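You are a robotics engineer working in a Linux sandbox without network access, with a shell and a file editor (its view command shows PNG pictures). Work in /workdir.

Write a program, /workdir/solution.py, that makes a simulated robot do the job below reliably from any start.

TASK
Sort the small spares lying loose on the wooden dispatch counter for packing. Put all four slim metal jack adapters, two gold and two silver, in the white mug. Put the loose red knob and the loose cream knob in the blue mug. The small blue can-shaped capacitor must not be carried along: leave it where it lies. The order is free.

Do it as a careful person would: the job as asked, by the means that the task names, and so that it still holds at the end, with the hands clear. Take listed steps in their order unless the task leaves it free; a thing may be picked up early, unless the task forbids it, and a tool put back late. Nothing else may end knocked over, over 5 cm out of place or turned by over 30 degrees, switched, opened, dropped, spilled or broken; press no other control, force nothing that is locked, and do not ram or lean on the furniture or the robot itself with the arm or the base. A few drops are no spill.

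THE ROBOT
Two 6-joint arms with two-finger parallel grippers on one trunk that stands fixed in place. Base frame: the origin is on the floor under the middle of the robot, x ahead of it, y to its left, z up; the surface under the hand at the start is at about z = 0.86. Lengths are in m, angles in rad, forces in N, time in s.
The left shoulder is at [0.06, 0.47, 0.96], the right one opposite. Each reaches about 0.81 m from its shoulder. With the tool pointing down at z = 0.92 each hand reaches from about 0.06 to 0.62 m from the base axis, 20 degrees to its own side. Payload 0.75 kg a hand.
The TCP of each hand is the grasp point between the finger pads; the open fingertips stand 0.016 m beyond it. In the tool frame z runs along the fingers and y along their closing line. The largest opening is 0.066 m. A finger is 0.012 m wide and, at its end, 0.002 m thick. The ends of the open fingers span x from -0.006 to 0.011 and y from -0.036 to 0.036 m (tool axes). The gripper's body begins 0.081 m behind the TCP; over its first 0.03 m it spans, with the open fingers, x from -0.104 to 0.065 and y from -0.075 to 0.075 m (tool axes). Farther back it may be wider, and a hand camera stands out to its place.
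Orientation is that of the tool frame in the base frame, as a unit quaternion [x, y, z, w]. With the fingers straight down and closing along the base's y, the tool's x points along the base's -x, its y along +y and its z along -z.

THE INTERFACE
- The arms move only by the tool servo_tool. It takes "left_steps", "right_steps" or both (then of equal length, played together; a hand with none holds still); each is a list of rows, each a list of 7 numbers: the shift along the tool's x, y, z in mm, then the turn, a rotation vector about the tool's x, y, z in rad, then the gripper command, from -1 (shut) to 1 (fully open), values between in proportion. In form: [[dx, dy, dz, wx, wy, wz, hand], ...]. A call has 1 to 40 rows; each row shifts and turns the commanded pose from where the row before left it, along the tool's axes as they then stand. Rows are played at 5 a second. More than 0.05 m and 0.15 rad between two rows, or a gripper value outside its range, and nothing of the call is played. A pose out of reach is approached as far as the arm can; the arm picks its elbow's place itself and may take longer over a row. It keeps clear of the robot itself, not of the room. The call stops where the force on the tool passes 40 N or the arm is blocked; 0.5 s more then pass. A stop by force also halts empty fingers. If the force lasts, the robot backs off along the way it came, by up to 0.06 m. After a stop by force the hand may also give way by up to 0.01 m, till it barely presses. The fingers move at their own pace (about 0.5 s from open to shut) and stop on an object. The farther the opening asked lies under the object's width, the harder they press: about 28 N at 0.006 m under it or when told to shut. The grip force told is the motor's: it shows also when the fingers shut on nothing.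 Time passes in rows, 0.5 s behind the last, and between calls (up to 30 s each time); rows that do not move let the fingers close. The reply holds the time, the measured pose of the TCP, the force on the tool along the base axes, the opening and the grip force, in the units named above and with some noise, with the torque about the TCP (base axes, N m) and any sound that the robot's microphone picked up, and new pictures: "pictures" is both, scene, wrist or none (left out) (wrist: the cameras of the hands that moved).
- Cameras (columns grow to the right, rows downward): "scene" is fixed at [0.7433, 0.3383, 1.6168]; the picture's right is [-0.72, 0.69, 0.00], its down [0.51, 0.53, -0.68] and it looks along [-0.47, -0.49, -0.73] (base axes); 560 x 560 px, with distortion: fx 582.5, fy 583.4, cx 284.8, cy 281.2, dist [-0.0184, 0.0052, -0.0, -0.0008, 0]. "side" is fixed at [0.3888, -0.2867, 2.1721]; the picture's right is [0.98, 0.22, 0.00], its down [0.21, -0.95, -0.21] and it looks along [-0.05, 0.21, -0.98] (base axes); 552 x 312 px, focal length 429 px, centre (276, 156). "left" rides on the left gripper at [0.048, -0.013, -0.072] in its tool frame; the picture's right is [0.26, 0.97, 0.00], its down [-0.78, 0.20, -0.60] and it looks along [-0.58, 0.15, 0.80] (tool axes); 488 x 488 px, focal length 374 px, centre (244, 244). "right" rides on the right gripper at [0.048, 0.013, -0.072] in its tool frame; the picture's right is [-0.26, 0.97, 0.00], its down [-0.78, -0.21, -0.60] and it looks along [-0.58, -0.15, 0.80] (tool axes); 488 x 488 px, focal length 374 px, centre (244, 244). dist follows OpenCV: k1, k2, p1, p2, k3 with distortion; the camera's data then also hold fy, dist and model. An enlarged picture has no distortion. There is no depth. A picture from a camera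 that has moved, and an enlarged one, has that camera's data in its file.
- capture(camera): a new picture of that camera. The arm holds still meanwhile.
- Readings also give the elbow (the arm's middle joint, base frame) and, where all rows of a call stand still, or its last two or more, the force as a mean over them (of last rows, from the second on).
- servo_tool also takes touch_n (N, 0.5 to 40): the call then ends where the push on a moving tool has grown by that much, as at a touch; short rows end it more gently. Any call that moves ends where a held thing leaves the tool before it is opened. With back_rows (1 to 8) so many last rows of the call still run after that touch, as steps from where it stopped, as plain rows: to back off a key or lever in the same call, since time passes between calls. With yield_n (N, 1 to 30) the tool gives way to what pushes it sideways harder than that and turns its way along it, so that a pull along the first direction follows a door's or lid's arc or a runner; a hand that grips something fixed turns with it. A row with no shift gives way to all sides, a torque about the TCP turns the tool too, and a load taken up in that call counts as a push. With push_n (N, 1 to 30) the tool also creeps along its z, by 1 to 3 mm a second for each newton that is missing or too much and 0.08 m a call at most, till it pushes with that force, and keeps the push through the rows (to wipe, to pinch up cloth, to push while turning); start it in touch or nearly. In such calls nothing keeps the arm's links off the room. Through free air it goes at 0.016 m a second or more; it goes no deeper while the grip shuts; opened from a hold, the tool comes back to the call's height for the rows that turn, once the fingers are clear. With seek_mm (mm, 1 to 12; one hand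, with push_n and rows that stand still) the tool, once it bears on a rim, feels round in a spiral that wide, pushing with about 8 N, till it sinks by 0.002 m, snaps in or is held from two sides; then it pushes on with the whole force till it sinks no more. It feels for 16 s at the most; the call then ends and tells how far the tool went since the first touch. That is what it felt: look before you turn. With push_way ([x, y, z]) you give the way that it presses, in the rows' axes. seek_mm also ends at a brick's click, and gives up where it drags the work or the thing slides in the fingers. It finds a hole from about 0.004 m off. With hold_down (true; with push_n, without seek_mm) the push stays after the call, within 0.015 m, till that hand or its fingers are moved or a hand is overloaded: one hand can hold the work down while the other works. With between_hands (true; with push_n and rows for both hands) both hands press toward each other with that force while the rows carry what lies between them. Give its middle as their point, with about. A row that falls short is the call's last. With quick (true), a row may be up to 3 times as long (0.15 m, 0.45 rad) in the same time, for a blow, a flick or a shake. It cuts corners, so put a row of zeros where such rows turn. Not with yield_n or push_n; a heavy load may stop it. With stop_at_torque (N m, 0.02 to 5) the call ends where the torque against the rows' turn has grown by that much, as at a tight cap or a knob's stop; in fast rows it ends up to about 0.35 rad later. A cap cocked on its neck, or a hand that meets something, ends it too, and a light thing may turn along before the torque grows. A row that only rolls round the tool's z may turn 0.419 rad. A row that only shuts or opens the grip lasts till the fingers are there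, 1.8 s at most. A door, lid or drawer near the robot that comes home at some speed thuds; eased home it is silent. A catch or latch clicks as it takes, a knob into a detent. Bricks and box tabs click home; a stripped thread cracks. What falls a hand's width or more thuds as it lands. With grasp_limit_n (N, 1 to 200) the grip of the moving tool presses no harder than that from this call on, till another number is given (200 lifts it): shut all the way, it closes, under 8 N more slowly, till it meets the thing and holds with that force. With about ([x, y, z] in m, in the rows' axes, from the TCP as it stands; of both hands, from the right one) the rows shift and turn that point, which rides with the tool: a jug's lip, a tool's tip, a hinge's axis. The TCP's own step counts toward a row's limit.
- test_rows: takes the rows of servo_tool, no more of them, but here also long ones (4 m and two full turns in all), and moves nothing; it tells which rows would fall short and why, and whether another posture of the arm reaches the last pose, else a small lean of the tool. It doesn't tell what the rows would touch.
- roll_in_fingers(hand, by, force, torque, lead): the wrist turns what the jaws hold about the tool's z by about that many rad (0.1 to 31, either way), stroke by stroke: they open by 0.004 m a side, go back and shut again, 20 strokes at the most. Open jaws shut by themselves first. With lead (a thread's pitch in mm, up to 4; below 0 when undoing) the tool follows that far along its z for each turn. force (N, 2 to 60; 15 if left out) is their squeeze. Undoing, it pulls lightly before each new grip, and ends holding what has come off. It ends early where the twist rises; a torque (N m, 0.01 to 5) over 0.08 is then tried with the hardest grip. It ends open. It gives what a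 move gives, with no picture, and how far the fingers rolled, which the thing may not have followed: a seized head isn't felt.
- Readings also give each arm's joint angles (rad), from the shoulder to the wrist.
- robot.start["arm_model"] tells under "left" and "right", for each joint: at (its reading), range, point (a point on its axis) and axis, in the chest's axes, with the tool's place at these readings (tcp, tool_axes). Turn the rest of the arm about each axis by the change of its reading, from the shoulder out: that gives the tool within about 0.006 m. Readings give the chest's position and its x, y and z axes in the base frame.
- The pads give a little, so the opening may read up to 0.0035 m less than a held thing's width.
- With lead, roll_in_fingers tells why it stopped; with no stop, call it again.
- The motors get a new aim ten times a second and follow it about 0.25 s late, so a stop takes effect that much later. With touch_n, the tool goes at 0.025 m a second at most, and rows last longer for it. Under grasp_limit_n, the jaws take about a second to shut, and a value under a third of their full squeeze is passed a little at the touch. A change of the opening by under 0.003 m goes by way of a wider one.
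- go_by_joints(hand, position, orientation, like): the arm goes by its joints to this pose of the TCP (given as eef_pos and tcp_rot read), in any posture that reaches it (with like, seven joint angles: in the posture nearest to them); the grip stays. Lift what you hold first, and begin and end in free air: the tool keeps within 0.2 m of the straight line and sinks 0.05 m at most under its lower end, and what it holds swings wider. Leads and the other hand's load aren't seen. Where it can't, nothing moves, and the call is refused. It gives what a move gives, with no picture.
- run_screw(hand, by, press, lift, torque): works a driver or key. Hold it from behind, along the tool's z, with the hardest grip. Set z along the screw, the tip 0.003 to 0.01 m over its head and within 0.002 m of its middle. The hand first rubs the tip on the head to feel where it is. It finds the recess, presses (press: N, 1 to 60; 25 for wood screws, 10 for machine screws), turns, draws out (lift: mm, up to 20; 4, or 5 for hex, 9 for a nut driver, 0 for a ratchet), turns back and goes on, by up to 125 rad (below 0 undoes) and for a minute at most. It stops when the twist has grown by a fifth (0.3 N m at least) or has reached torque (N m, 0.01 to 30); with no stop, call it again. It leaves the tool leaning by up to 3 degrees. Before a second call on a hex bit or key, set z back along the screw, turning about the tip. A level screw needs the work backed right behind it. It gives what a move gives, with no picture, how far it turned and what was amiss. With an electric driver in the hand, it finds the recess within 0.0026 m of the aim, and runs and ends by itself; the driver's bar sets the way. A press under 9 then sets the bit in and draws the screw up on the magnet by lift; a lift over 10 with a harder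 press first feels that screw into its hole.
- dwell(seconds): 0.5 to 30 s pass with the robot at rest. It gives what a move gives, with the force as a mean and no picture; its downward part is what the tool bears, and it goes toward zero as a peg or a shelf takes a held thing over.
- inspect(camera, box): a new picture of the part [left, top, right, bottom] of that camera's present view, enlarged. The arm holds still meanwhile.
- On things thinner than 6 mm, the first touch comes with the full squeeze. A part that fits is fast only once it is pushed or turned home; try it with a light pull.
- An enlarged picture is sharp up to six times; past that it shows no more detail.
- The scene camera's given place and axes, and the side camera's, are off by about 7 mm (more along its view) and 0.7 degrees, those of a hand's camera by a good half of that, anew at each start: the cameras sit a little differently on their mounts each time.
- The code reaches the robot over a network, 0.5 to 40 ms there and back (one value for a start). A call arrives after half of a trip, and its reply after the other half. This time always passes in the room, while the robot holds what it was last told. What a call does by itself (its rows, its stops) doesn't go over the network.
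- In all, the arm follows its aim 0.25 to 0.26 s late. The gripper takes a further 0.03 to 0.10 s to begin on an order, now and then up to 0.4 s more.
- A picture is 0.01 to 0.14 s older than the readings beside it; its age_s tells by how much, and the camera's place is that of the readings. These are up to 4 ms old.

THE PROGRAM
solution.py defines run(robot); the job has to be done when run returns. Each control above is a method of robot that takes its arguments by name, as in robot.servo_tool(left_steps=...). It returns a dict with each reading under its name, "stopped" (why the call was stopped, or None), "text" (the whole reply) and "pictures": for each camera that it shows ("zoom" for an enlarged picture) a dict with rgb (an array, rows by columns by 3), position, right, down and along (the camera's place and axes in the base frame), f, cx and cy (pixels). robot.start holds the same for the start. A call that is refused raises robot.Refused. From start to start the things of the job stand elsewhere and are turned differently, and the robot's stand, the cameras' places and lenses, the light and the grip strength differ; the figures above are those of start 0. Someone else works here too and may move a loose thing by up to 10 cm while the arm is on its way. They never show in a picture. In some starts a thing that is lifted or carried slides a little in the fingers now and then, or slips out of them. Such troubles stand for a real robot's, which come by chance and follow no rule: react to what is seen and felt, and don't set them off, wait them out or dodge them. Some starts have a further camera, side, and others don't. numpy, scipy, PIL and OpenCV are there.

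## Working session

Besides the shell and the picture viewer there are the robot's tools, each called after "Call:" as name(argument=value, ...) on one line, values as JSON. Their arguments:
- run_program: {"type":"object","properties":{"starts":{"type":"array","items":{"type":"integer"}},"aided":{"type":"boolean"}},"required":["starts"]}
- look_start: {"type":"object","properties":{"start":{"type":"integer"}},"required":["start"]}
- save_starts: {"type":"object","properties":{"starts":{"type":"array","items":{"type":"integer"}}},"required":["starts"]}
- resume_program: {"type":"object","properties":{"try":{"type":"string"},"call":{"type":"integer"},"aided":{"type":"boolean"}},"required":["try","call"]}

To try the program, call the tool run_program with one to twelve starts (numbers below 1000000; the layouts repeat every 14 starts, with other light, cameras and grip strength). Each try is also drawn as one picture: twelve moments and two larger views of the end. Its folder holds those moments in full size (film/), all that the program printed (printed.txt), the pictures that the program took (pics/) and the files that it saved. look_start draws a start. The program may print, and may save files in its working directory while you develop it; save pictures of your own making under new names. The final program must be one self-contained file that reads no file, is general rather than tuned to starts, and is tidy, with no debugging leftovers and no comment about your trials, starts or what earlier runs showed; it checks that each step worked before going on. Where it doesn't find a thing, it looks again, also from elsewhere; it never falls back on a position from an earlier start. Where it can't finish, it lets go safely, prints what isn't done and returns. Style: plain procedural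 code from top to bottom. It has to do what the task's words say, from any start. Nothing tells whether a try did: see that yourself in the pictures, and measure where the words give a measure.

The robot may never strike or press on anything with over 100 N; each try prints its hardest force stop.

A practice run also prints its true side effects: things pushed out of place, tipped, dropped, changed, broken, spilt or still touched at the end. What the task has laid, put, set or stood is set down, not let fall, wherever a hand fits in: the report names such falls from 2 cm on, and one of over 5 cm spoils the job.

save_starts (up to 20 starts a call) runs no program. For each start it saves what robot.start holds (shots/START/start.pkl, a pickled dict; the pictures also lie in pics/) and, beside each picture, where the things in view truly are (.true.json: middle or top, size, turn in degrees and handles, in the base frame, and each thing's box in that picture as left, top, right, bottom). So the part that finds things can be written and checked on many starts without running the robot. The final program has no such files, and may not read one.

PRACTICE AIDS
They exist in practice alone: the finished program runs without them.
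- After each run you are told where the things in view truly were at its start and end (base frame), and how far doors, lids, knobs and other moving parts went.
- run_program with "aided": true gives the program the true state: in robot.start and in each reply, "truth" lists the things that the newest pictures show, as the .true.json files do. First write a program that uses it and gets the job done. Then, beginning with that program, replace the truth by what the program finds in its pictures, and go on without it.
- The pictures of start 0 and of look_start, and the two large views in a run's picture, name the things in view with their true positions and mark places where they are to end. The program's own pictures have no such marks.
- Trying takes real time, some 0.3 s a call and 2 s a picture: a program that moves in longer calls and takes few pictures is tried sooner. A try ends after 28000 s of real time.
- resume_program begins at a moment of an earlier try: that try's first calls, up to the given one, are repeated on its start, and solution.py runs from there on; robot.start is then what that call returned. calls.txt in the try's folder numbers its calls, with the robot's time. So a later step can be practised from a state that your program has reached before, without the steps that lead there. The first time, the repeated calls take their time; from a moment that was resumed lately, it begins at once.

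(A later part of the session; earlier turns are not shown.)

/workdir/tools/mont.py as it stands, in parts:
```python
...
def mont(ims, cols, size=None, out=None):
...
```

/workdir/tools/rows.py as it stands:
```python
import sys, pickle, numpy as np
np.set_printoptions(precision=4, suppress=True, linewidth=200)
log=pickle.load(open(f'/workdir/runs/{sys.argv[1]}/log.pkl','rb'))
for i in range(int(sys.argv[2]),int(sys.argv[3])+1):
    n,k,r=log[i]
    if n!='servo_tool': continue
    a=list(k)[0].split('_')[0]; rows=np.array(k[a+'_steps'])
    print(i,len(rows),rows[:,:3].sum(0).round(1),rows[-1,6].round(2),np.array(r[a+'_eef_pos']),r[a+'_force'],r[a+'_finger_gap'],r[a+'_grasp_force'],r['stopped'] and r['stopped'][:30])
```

```bash
cd /workdir; grep -vE " name |settle True|still_there True|calibrate|survey" runs/011_start102/dev.txt | cut -c1-170 | sed 's/array//' | head -75
```

```text
[30 t=47.7] find_mugs {'blue': ([558.0, 66.0], -33), 'white': ([556.0, -234.0], 3)}
[30 t=47.7] find_spares gold(449,-138,-59)0.88 gold(458,-203,-19)0.85 silver(403,-144,-105)0.79 red(350,-83,0)0.78 silver(338,-257,100)0.78 cream(467,97,0)0.78 silver(691
[37 t=70.6] pick_up (True, 0.0112)
[45 t=86.9] SCRAMBLE mug gold(482,-263,98)0.88
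[54 t=99.7] pick_up (True, 0.0114)
[60 t=113.4] SCRAMBLE drop gold(531,-74,164)0.85
[67 t=126.3] pick_up (True, 0.0113)
[74 t=140.4] SCRAMBLE near silver(386,-116,112)0.79
[82 t=153.1] pick_up (True, 0.0187)
[86 t=159.9] settle False n=2 err [ 5.6 -1.3 49.1]
[89 t=169.1] SCRAMBLE shadow red(562,-304,83)0.78
[97 t=180.8] pick_up (True, 0.0114)
[104 t=193.7] SCRAMBLE near silver(426,-229,-12)0.78
[104 t=193.7] SCRAMBLE none cream knob shadow
[104 t=193.7] SCRAMBLED
[134 t=243.1] find_mugs {'blue': ([558.0, 64.0], -33), 'white': ([579.0, -301.0], 3)}
[134 t=243.1] find_spares gold(551,-26,-114)0.90 silver(388,-112,115)0.77 cream(467,96,0)0.76 gold(483,-262,105)0.75 silver(428,-228,-14)0.64 silver(693,261,0)0.51
[134 t=243.1] plan_move gold(551,-26,-114)0.90 right grasp [27  8 24] release [  0   0 149]
[136 t=254.1] check_mug (([-2.,  0.,  0.]), 0.66)
[145 t=270.2] pick_up (True, 0.0114)
[147 t=273.9] check_mug (([ 0., -2.,  0.]), 0.99)
[154 t=281.6] put_in True
[157 t=291.5] check_mug (([-2.,  0.,  0.]), 0.62)
[157 t=291.5] changed_share (0.715, 8.08)
[157 t=291.5] plan_move silver(388,-112,115)0.77 right grasp [ 0  0 67] release [  20   10 -150]
[164 t=308.6] pick_up (True, 0.0114)
[166 t=316.3] check_mug (([-1.,  1.,  0.]), 0.91)
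[176 t=326.6] put_in True
[178 t=327.7] check_mug (([-2.,  0.,  0.]), 0.67)
[178 t=327.7] changed_share (0.524, 6.61)
[178 t=327.7] plan_move cream(467,96,0)0.76 left grasp [0 0 3] release [30  0  0]
[181 t=337.4] check_mug (([1., 0., 0.]), 0.88)
[190 t=352.9] pick_up (True, 0.0188)
[192 t=354.2] check_mug (([ 1., -1.,  0.]), 0.97)
[201 t=363.6] put_in True
[203 t=368.5] check_mug (([1., 0., 0.]), 0.94)
[203 t=368.5] changed_share (0.281, 1.83)
[203 t=368.5] plan_move gold(483,-262,105)0.75 right grasp [  0  -4 -91] release [35  0  0]
[212 t=385.1] pick_up (True, 0.0114)
[214 t=388.5] check_mug (([1., 0., 0.]), 0.57)
[223 t=398.7] put_in True
[225 t=403.8] check_mug (([-2.,  0.,  0.]), 0.74)
[225 t=403.8] changed_share (0.544, 6.14)
[225 t=403.8] plan_move silver(428,-228,-14)0.64 right grasp [  0   0 -48] release [  20   10 -150]
[228 t=410.9] still_there False
[230 t=414.3] pick_up (False, 0.0257)
[260 t=463.6] find_mugs {'blue': ([559.0, 64.0], -33), 'white': ([579.0, -301.0], 3)}
[260 t=463.6] find_spares silver(394,-230,-105)0.82 silver(722,258,180)0.61
[260 t=463.6] plan_move silver(394,-230,-105)0.82 right grasp [ 0  0 39] release [35  0  0]
[262 t=470.6] check_mug (([-3.,  1.,  0.]), 0.64)
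[270 t=486.3] pick_up (True, 0.0114)
[272 t=489.0] check_mug (([1., 0., 0.]), 0.68)
[281 t=498.8] put_in True
[283 t=503.7] check_mug (([-2.,  0.,  0.]), 0.77)
[283 t=503.7] changed_share (0.505, 5.69)
[283 t=503.7] plan_move None
[283 t=503.7] plan_move None
[313 t=555.3] find_mugs {'blue': ([559.0, 64.0], -33), 'white': ([579.0, -301.0], 0)}
[313 t=555.3] find_spares gold(644,-325,-40)0.46
[343 t=607.8] find_mugs {'blue': ([558.0, 64.0], -30), 'white': ([579.0, -300.0], 0)}
[343 t=607.8] find_spares silver(724,266,180)0.57 gold(645,-324,-45)0.46
[373 t=662.5] find_mugs {'blue': ([558.0, 64.0], -33), 'white': ([579.0, -301.0], 3)}
[373 t=662.5] find_spares gold(643,-324,-40)0.45
[403 t=715.6] find_mugs {'blue': ([559.0, 64.0], -33), 'white': ([579.0, -301.0], 3)}
[403 t=715.6] find_spares 
[433 t=768.5] find_mugs {'blue': ([559.0, 64.0], -33), 'white': ([579.0, -300.0], 0)}
[433 t=768.5] find_spares silver(724,261,180)0.57
[434 t=775.6] END
[434 t=775.6] real 1293 cpu 55
```

View /workdir/runs/011_start102/film.png

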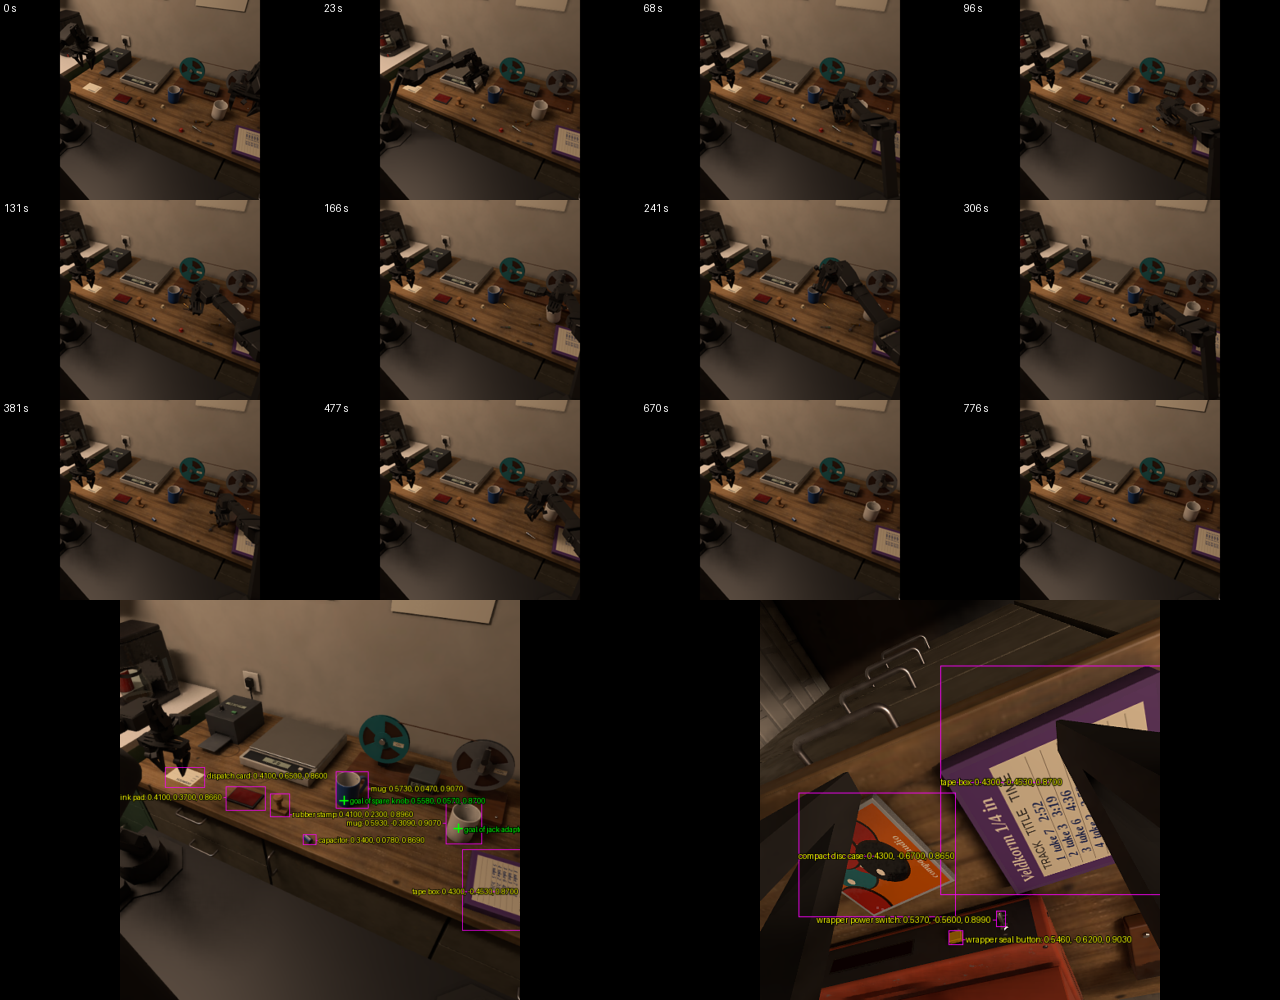

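```bash
cd /workdir; ls runs/011_start102/film | head -8; python3 - <<'E'
import sys,glob; sys.path.insert(0,'/workdir/tools')
import cv2; from mont import mont
F=sorted(glob.glob('/workdir/runs/011_start102/film/*'))[1:7]
ims=[]
for f in F:
    im=cv2.imread(f)[...,::-1]; h,w=im.shape[:2]; ims.append(im[int(h*.35):int(h*.8),int(w*.55):])
mont(ims,6,(250,250),'view/a.png')
E
python3 tools/rows.py 011_start102 38 45 | cut -c1-110;python3 tools/rows.py 011_start102 55 60 | cut -c1-110; python3 tools/rows.py 011_start102 83 89 | cut -c1-110
```

```text
00_0s.png
01_23s.png
02_68s.png
03_96s.png
04_131s.png
05_166s.png
06_241s.png
07_306s.png
38 30 [ 13.5 -73.4   3.2] -1.0 [ 0.4787 -0.2678  1.0106] [15.7, 11.8, 3.6] 0.0112 33.5 None
39 9 [ 16.6 -37.2  99.5] -1.0 [ 0.4813 -0.2694  0.9201] [2.8, 2.8, 6.0] 0.0112 32.5 None
40 1 [ 2.2 -3.1  0.7] -1.0 [ 0.4786 -0.2673  0.9171] [3.6, 2.8, 6.3] 0.0112 32.7 None
41 3 [ 2.7 -7.7 18.3] -1.0 [ 0.4779 -0.2668  0.8984] [2.9, 1.4, 6.6] 0.0112 33.3 None
42 2 [ 1.6 -5.  13.3] -1.0 [ 0.4778 -0.2674  0.8851] [3.6, 2.1, 6.7] 0.0112 33.2 None
43 1 [ 1.1 -1.3  4.1] -1.0 [ 0.4784 -0.2667  0.88  ] [2.2, 2.5, 5.9] 0.0112 32.9 None
44 4 [0. 0. 0.] -0.33 [ 0.48   -0.2668  0.8808] [-1.7, -1.8, 4.0] 0.0214 0.0 None
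45 10 [ -22.3   55.1 -132.8] -0.33 [ 0.4791 -0.2699  1.0048] [-0.6, 1.2, -8.9] 0.022 0.0 None
55 32 [-78.7   2.   42.3] -1.0 [ 0.5151 -0.0758  1.0505] [4.7, 4.8, 5.2] 0.0114 32.5 None
56 6 [-38.2  33.2  44.7] -1.0 [ 0.5167 -0.0766  0.9864] [2.4, 2.2, 6.5] 0.0114 33.2 None
57 3 [-13.1   7.9  13.1] -1.0 [ 0.5155 -0.0756  0.9668] [3.0, 3.5, 6.4] 0.0114 32.8 None
58 1 [-3.9  1.7  3.7] -1.0 [ 0.5143 -0.0733  0.9613] [2.9, 2.9, 6.1] 0.0114 32.9 None
59 4 [0. 0. 0.] -0.33 [ 0.5141 -0.0737  0.9599] [-2.0, -0.2, 3.4] 0.0221 0.0 None
60 6 [ 38.  -28.7 -41.1] -0.33 [ 0.5152 -0.0769  0.9936] [-1.3, 0.3, -9.3] 0.0221 0.0 None
83 13 [ -26.8 -266.1   64.3] -1.0 [ 0.5557 -0.3065  1.0221] [-22.8, -6.8, -8.6] 0.0187 33.4 None
84 9 [ -4.7  17.6 116.8] -1.0 [ 0.5657 -0.3078  0.9303] [6.7, 1.2, 30.0] 0.0182 32.7 None
85 1 [-1.4  7.6  0.6] -1.0 [ 0.5655 -0.3081  0.9303] [1.8, -2.6, 21.3] 0.0182 33.0 None
86 1 [ 0.1 -1.1 -4.9] -1.0 [ 0.5641 -0.3068  0.9306] [-9.8, -6.2, 11.8] 0.0183 33.6 None
87 4 [0. 0. 0.] -0.03 [ 0.5637 -0.3068  0.9305] [-3.7, -3.2, 15.7] 0.0189 0.0 None
88 8 [  1.4 -18.3 -90.2] -0.03 [ 0.5592 -0.3037  0.9908] [-21.2, -7.8, -10.2] 0.021 0.0 None
89 2 [  1.   -3.7 -30.4] -0.03 [ 0.5602 -0.3032  1.0286] [-23.9, -8.6, -9.5] 0.032 0.1 None
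```

View /workdir/view/a.png

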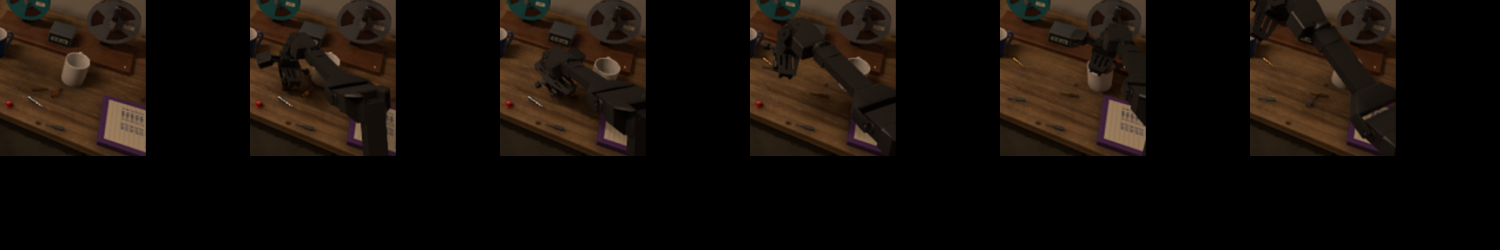

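```bash
cd /workdir; ls runs | tail -20; wc -l runs/011_start110/dev.txt; head -c 9000 runs/011_start110/dev.txt
```

```text
009_start74
009_start75
009_start76
009_start77
009_start78
010_start66
010_start74
010_start79
010_start80
010_start86
010_start88
010_start89
010_start92
010_start97
010_start98
011_start101
011_start102
011_start103
011_start104
011_start110
244 runs/011_start110/dev.txt
[30 t=48.5] calibrate (True, None)
[30 t=48.5] calibrate links 77 marks 3793 miss 0.28
[30 t=48.5] find_mugs {'blue': ([553.0, 13.0], 93), 'white': ([568.0, -213.0], -90)}
[30 t=48.5]   name gold adapter adapter blue 0.00 [ 0.04  0.34 -0.32]
[30 t=48.5]   name gold adapter adapter blue 0.00 [ 0.07  0.35 -0.23]
[30 t=48.5]   name red knob knob blue 0.00 [ 0.75 -0.07 -0.72]
[30 t=48.5]   name cream knob knob blue 0.00 [-0.15 -0.11  0.41]
[30 t=48.5]   name silver adapter adapter blue 0.00 [-0.16 -0.19 -0.13]
[30 t=48.5]   name silver adapter adapter blue 0.00 [-0.14 -0.22 -0.3 ]
[30 t=48.5]   name None knob blue 0.31 [-0.35 -0.55 -0.44]
[30 t=48.5]   name None knob blue 0.00 [ 0.07  0.11 -1.26]
[30 t=48.5]   name None adapter blue 0.00 [ 0.09  0.12 -1.47]
[30 t=48.5] find_spares gold(505,-127,90)0.87 gold(413,-186,14)0.86 red(427,-13,0)0.81 cream(467,61,0)0.78 silver(330,-224,-19)0.76 silver(366,-14,-135)0.73
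[30 t=48.5] survey (True, 0, None)
[30 t=48.5] SCRAMBLE none gold adapter shadow
[33 t=63.1] still_there True
[36 t=65.9] settle True n=3 err [ 0.5  0.3 -0.7]
[38 t=69.9] pick_up (True, 0.0116)
[43 t=75.8] settle True n=3 err [-0.8 -0.7  0.9]
[45 t=80.2] SCRAMBLE near gold(484,-151,8)0.86
[45 t=80.2] SCRAMBLE none red knob shadow
[49 t=91.5] still_there True
[51 t=93.3] settle True n=2 err [0.2 0.8 0.4]
[54 t=98.2] pick_up (True, 0.0187)
[64 t=108.0] settle True n=8 err [-1.  -0.1  0.2]
[66 t=111.8] SCRAMBLE near cream(412,16,17)0.78
[70 t=121.6] still_there True
[73 t=124.2] settle True n=3 err [ 0.1 -0.4  0.3]
[75 t=128.2] pick_up (True, 0.0114)
[82 t=137.1] settle True n=5 err [0.3 0.4 1.2]
[84 t=141.5] SCRAMBLE mug silver(495,-249,46)0.76
[87 t=147.0] still_there True
[90 t=149.3] settle True n=3 err [ 0.9 -0.3  0.7]
[93 t=154.3] pick_up (True, 0.0116)
[97 t=160.9] settle True n=2 err [ 0.3 -0.6  0.5]
[100 t=165.4] SCRAMBLE drop silver(449,95,143)0.73
[100 t=165.4] SCRAMBLED
[130 t=216.0] calibrate (True, None)
[130 t=216.0] calibrate links 154 marks 7626 miss 0.30
[130 t=216.0] find_mugs {'blue': ([554.0, 13.0], 93), 'white': ([568.0, -213.0], -90)}
[130 t=216.0]   name silver adapter adapter blue 0.00 [-0.15 -0.23 -0.21]
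[130 t=216.0]   name silver adapter adapter blue 0.00 [-0.17 -0.18 -0.  ]
[130 t=216.0]   name gold adapter adapter blue 0.00 [ 0.08  0.4  -0.22]
[130 t=216.0]   name red knob knob blue 0.00 [ 0.73 -0.07 -0.72]
[130 t=216.0]   name gold adapter adapter blue 0.00 [ 0.03  0.32 -0.27]
[130 t=216.0]   name None knob blue 0.30 [-0.35 -0.55 -0.44]
[130 t=216.0]   name cream knob knob blue 0.00 [-0.14 -0.11  0.34]
[130 t=216.0]   name None knob blue 0.00 [ 0.06  0.13 -1.27]
[130 t=216.0]   name None adapter blue 0.00 [ 0.09  0.15 -1.48]
[130 t=216.0] find_spares silver(464,123,150)0.82 silver(496,-250,50)0.80 gold(482,-152,10)0.75 red(427,-14,0)0.74 gold(505,-122,90)0.74 cream(414,18,0)0.71
[130 t=216.0] survey (True, 0, None)
[130 t=216.0] plan_move silver(464,123,150)0.82 left grasp [-1  4 11] release None
[134 t=234.6] still_there True
[137 t=237.0] settle True n=3 err [0.1 1.4 0.4]
[140 t=241.9] pick_up (True, 0.0114)
[146 t=248.9] settle True n=4 err [-0.3  0.1  1. ]
[148 t=252.9] set_down True
[148 t=252.9] plan_move silver(496,-250,50)0.80 right grasp [10 -4 24] release [ 20 -10 150]
[151 t=261.2] check_mug (array([0., 1., 0.]), 0.82)
[154 t=269.4] still_there True
[157 t=271.9] settle True n=3 err [-0.2 -0.2 -0.1]
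[160 t=277.2] pick_up (True, 0.0113)
[162 t=281.5] check_mug (array([1., 1., 0.]), 0.95)
[164 t=283.3] still_there True
[168 t=286.9] settle True n=4 err [0.  0.7 1.6]
[170 t=290.6] put_in True
[173 t=300.4] check_mug (array([0., 1., 0.]), 0.78)
[173 t=300.4] changed_share (0.249, 1.79)
[173 t=300.4] plan_move gold(482,-152,10)0.75 right grasp [ 15  -5 -17] release [ 15 -10 150]
[176 t=308.5] still_there True
[180 t=311.8] settle True n=4 err [-0.   0.2 -0.3]
[183 t=316.7] pick_up (True, 0.0114)
[185 t=321.9] check_mug (array([1., 0., 0.]), 0.9)
[187 t=323.7] still_there True
[189 t=325.7] settle True n=2 err [-0.7 -0.8  2.4]
[191 t=329.0] put_in True
[194 t=338.7] check_mug (array([0., 1., 0.]), 0.76)
[194 t=338.7] changed_share (0.486, 8.69)
[194 t=338.7] plan_move red(427,-14,0)0.74 left grasp [12  2 -8] release [40  0  0]
[198 t=349.3] check_mug (array([1., 0., 0.]), 0.94)
[201 t=357.3] still_there True
[204 t=360.3] settle True n=3 err [-0.3  0.6  0. ]
[207 t=365.2] pick_up (True, 0.0182)
[209 t=366.7] check_mug (array([1., 0., 0.]), 0.82)
[211 t=368.7] still_there True
[216 t=373.0] settle True n=5 err [0.3 0.6 2.6]
[218 t=376.2] put_in True
[220 t=381.2] check_mug (array([0., 0., 0.]), 0.96)
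[220 t=381.2] changed_share (0.365, 8.86)
[220 t=381.2] plan_move gold(505,-122,90)0.74 right grasp [   0    0 -128] release [35  0  0]
[224 t=392.6] still_there False
[226 t=396.5] pick_up (False, 0.0259)
[256 t=446.6] find_mugs {'blue': ([554.0, 13.0], 93), 'white': ([568.0, -212.0], -93)}
[256 t=446.6]   name gold adapter adapter blue 0.00 [ 0.06  0.39 -0.43]
[256 t=446.6]   name cream knob knob blue 0.00 [-0.15 -0.11  0.38]
[256 t=446.6]   name silver adapter adapter blue 0.00 [-0.14 -0.22 -0.22]
[256 t=446.6]   name None knob blue 0.30 [-0.36 -0.54 -0.38]
[256 t=446.6]   name None adapter blue 0.00 [ 0.08  0.13 -1.49]
[256 t=446.6]   name silver adapter adapter blue 0.00 [-0.1  -0.14  0.01]
[256 t=446.6] find_spares gold(482,-34,110)0.89 cream(414,17,0)0.79 silver(410,97,145)0.79 silver(724,247,180)0.45
[256 t=446.6] survey (True, 1, None)
[256 t=446.6] plan_move gold(482,-34,110)0.89 right grasp [22 24 56] release [ 10 -10 125]
[258 t=453.5] check_mug (array([0., 0., 0.]), 0.78)
[261 t=462.9] still_there True
[264 t=465.3] settle True n=3 err [-0.2  0.1  1.2]
[266 t=469.2]    TEXT ['stopped in row 10 (right hand): the held thing left the tool; the commanded pose is now the measured one']
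[268 t=472.6] pick_up (False, 0.0259)
[298 t=524.2] find_mugs {'blue': ([554.0, 13.0], 93), 'white': ([568.0, -213.0], -90)}
[298 t=524.2]   name gold adapter adapter blue 0.00 [ 0.05  0.34 -0.38]
[298 t=524.2]   name cream knob knob blue 0.00 [-0.15 -0.12  0.38]
[298 t=524.2]   name silver adapter adapter blue 0.00 [-0.14 -0.22 -0.22]
[298 t=524.2]   name None knob blue 0.42 [-0.35 -0.57 -0.45]
[298 t=524.2]   name None adapter blue 0.00 [ 0.08  0.12 -1.37]
[298 t=524.2]   name None adapter blue 0.00 [ 0.08  0.13 -1.31]
[298 t=524.2] find_spares gold(477,-38,100)0.89 cream(414,17,0)0.79 silver(410,97,145)0.79
[298 t=524.2] survey (True, 2, None)
[298 t=524.2] plan_move gold(477,-38,100)0.89 right grasp [  14    8 -135] release [30  0  0]
[300 t=531.4] check_mug (array([0., 1., 0.]), 0.83)
[303 t=535.9] still_there True
[307 t=538.9] settle True n=4 err [-0.3 -0.6 -0.9]
[310 t=543.8] pick_up (True, 0.0115)
[312 t=547.9] check_mug (array([1., 1., 0.]), 0.88)
[314 t=549.7] still_there True
[318 t=553.3] settle True n=4 err [-0.1  0.  -0.3]
[321 t=557.9] put_in True
[323 t=562.8] check_mug (array([0., 1., 0.]), 0.83)
[323 t=562.8] changed_share (0.654, 6.54)
[323 t=562.8] plan_move cream(414,17,0)0.79 left grasp [ 4 -1 -8] release [40  0  0]
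[326 t=572.5] check_mug (array([1., 1., 0.]), 0.96)
[329 t=580.5] still_there True
[336 t=586.4] settle True n=7 err [-0.1 -0.6 -0.2]
[338 t=590.4] pick_up (True, 0.0184)
[340 t=592.1] check_mug (array([1., 0., 0.]), 0.86)
[342 t=594.1] still_there True
[347 t=598.4] settle True n=5 err [ 0.1  0.2 -0.3]
[349 t=601.6] put_in True
[351 t=606.6] check_mug (array([1., 1., 0.]), 0.94)
[351 t=606.6] changed_share (0.417, 1.69)
[351 t=606.6] plan_move silver(410,97,145)0.79 left grasp [ 0  0 12] release None
[354 t=614.6] still_there True
[357 t=617.4] settle True n=3 err [ 0.1 -1.2  0.2]
[359 t=621.4] pick_up (True, 0.0112)
[364 t=627.3] settle True n=3 err [0.1 0.4 0. ]
[367 t=632.2] set_down True
[367 t=632.2] plan_move silver(423,67,143)0.79 left grasp [ 0  0 12] release None
[370 t=636.2] still_there True
[373 t=638.9] settle True n=3 err [-0.5  0.6 -0.1]
[376 t=643.9] pick_up (True, 0.0113)
[382 t=650.8] settle True n=4 err [ 0.6 -0.4 -0.6]
[385 t=656.1] set_down True
[414 t=701.8] find_mugs {'blue': ([554.0, 13.0], 93), 'white': ([568.0, -213.0], -90)}
[414 t=701.8]   name silver adapter adapter blue 0.00 [-0.14 -0.22 -0.23]
[414 t=701.8]   name None knob blue 0.23 [-0.34 -0.55 -0.41]
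[414 t=701.8] find_spares silver(438,67,145)0.79
[414 t=701.8] survey (True, 3, None)
[414 t=701.8] plan_move silver(438,67,145)0.79 left grasp [ 0  0 12] release None
[418 t=716.1] still_there True
[420 t=717.8] settle True n=2 err [-0.8  0.7 -0.3]
[423 t=722.7] pick_up (True, 0.0116)
[428 t=728.8] settle True n=3 err [ 0.2  1.1 -0.1]
[431 t=733.7] set_down True
[431 t=733.7] plan_move silver(438,67,144)0.79 left grasp [ 0  0 12] release None
[434 t=737.7] still_there True
[437 t=740.6] settle True n=3 err [ 0.4  0.6 -0. ]
[440 t=745.5] pick_up (True, 0.0112)
[446 t=752.3] settle True n=4 err [0.9 0.2 0.3]
[449 t=757.1] set_down True
[478 t=803.6] find_mugs {'blue': ([553.0, 13.0], 93), 'white
```

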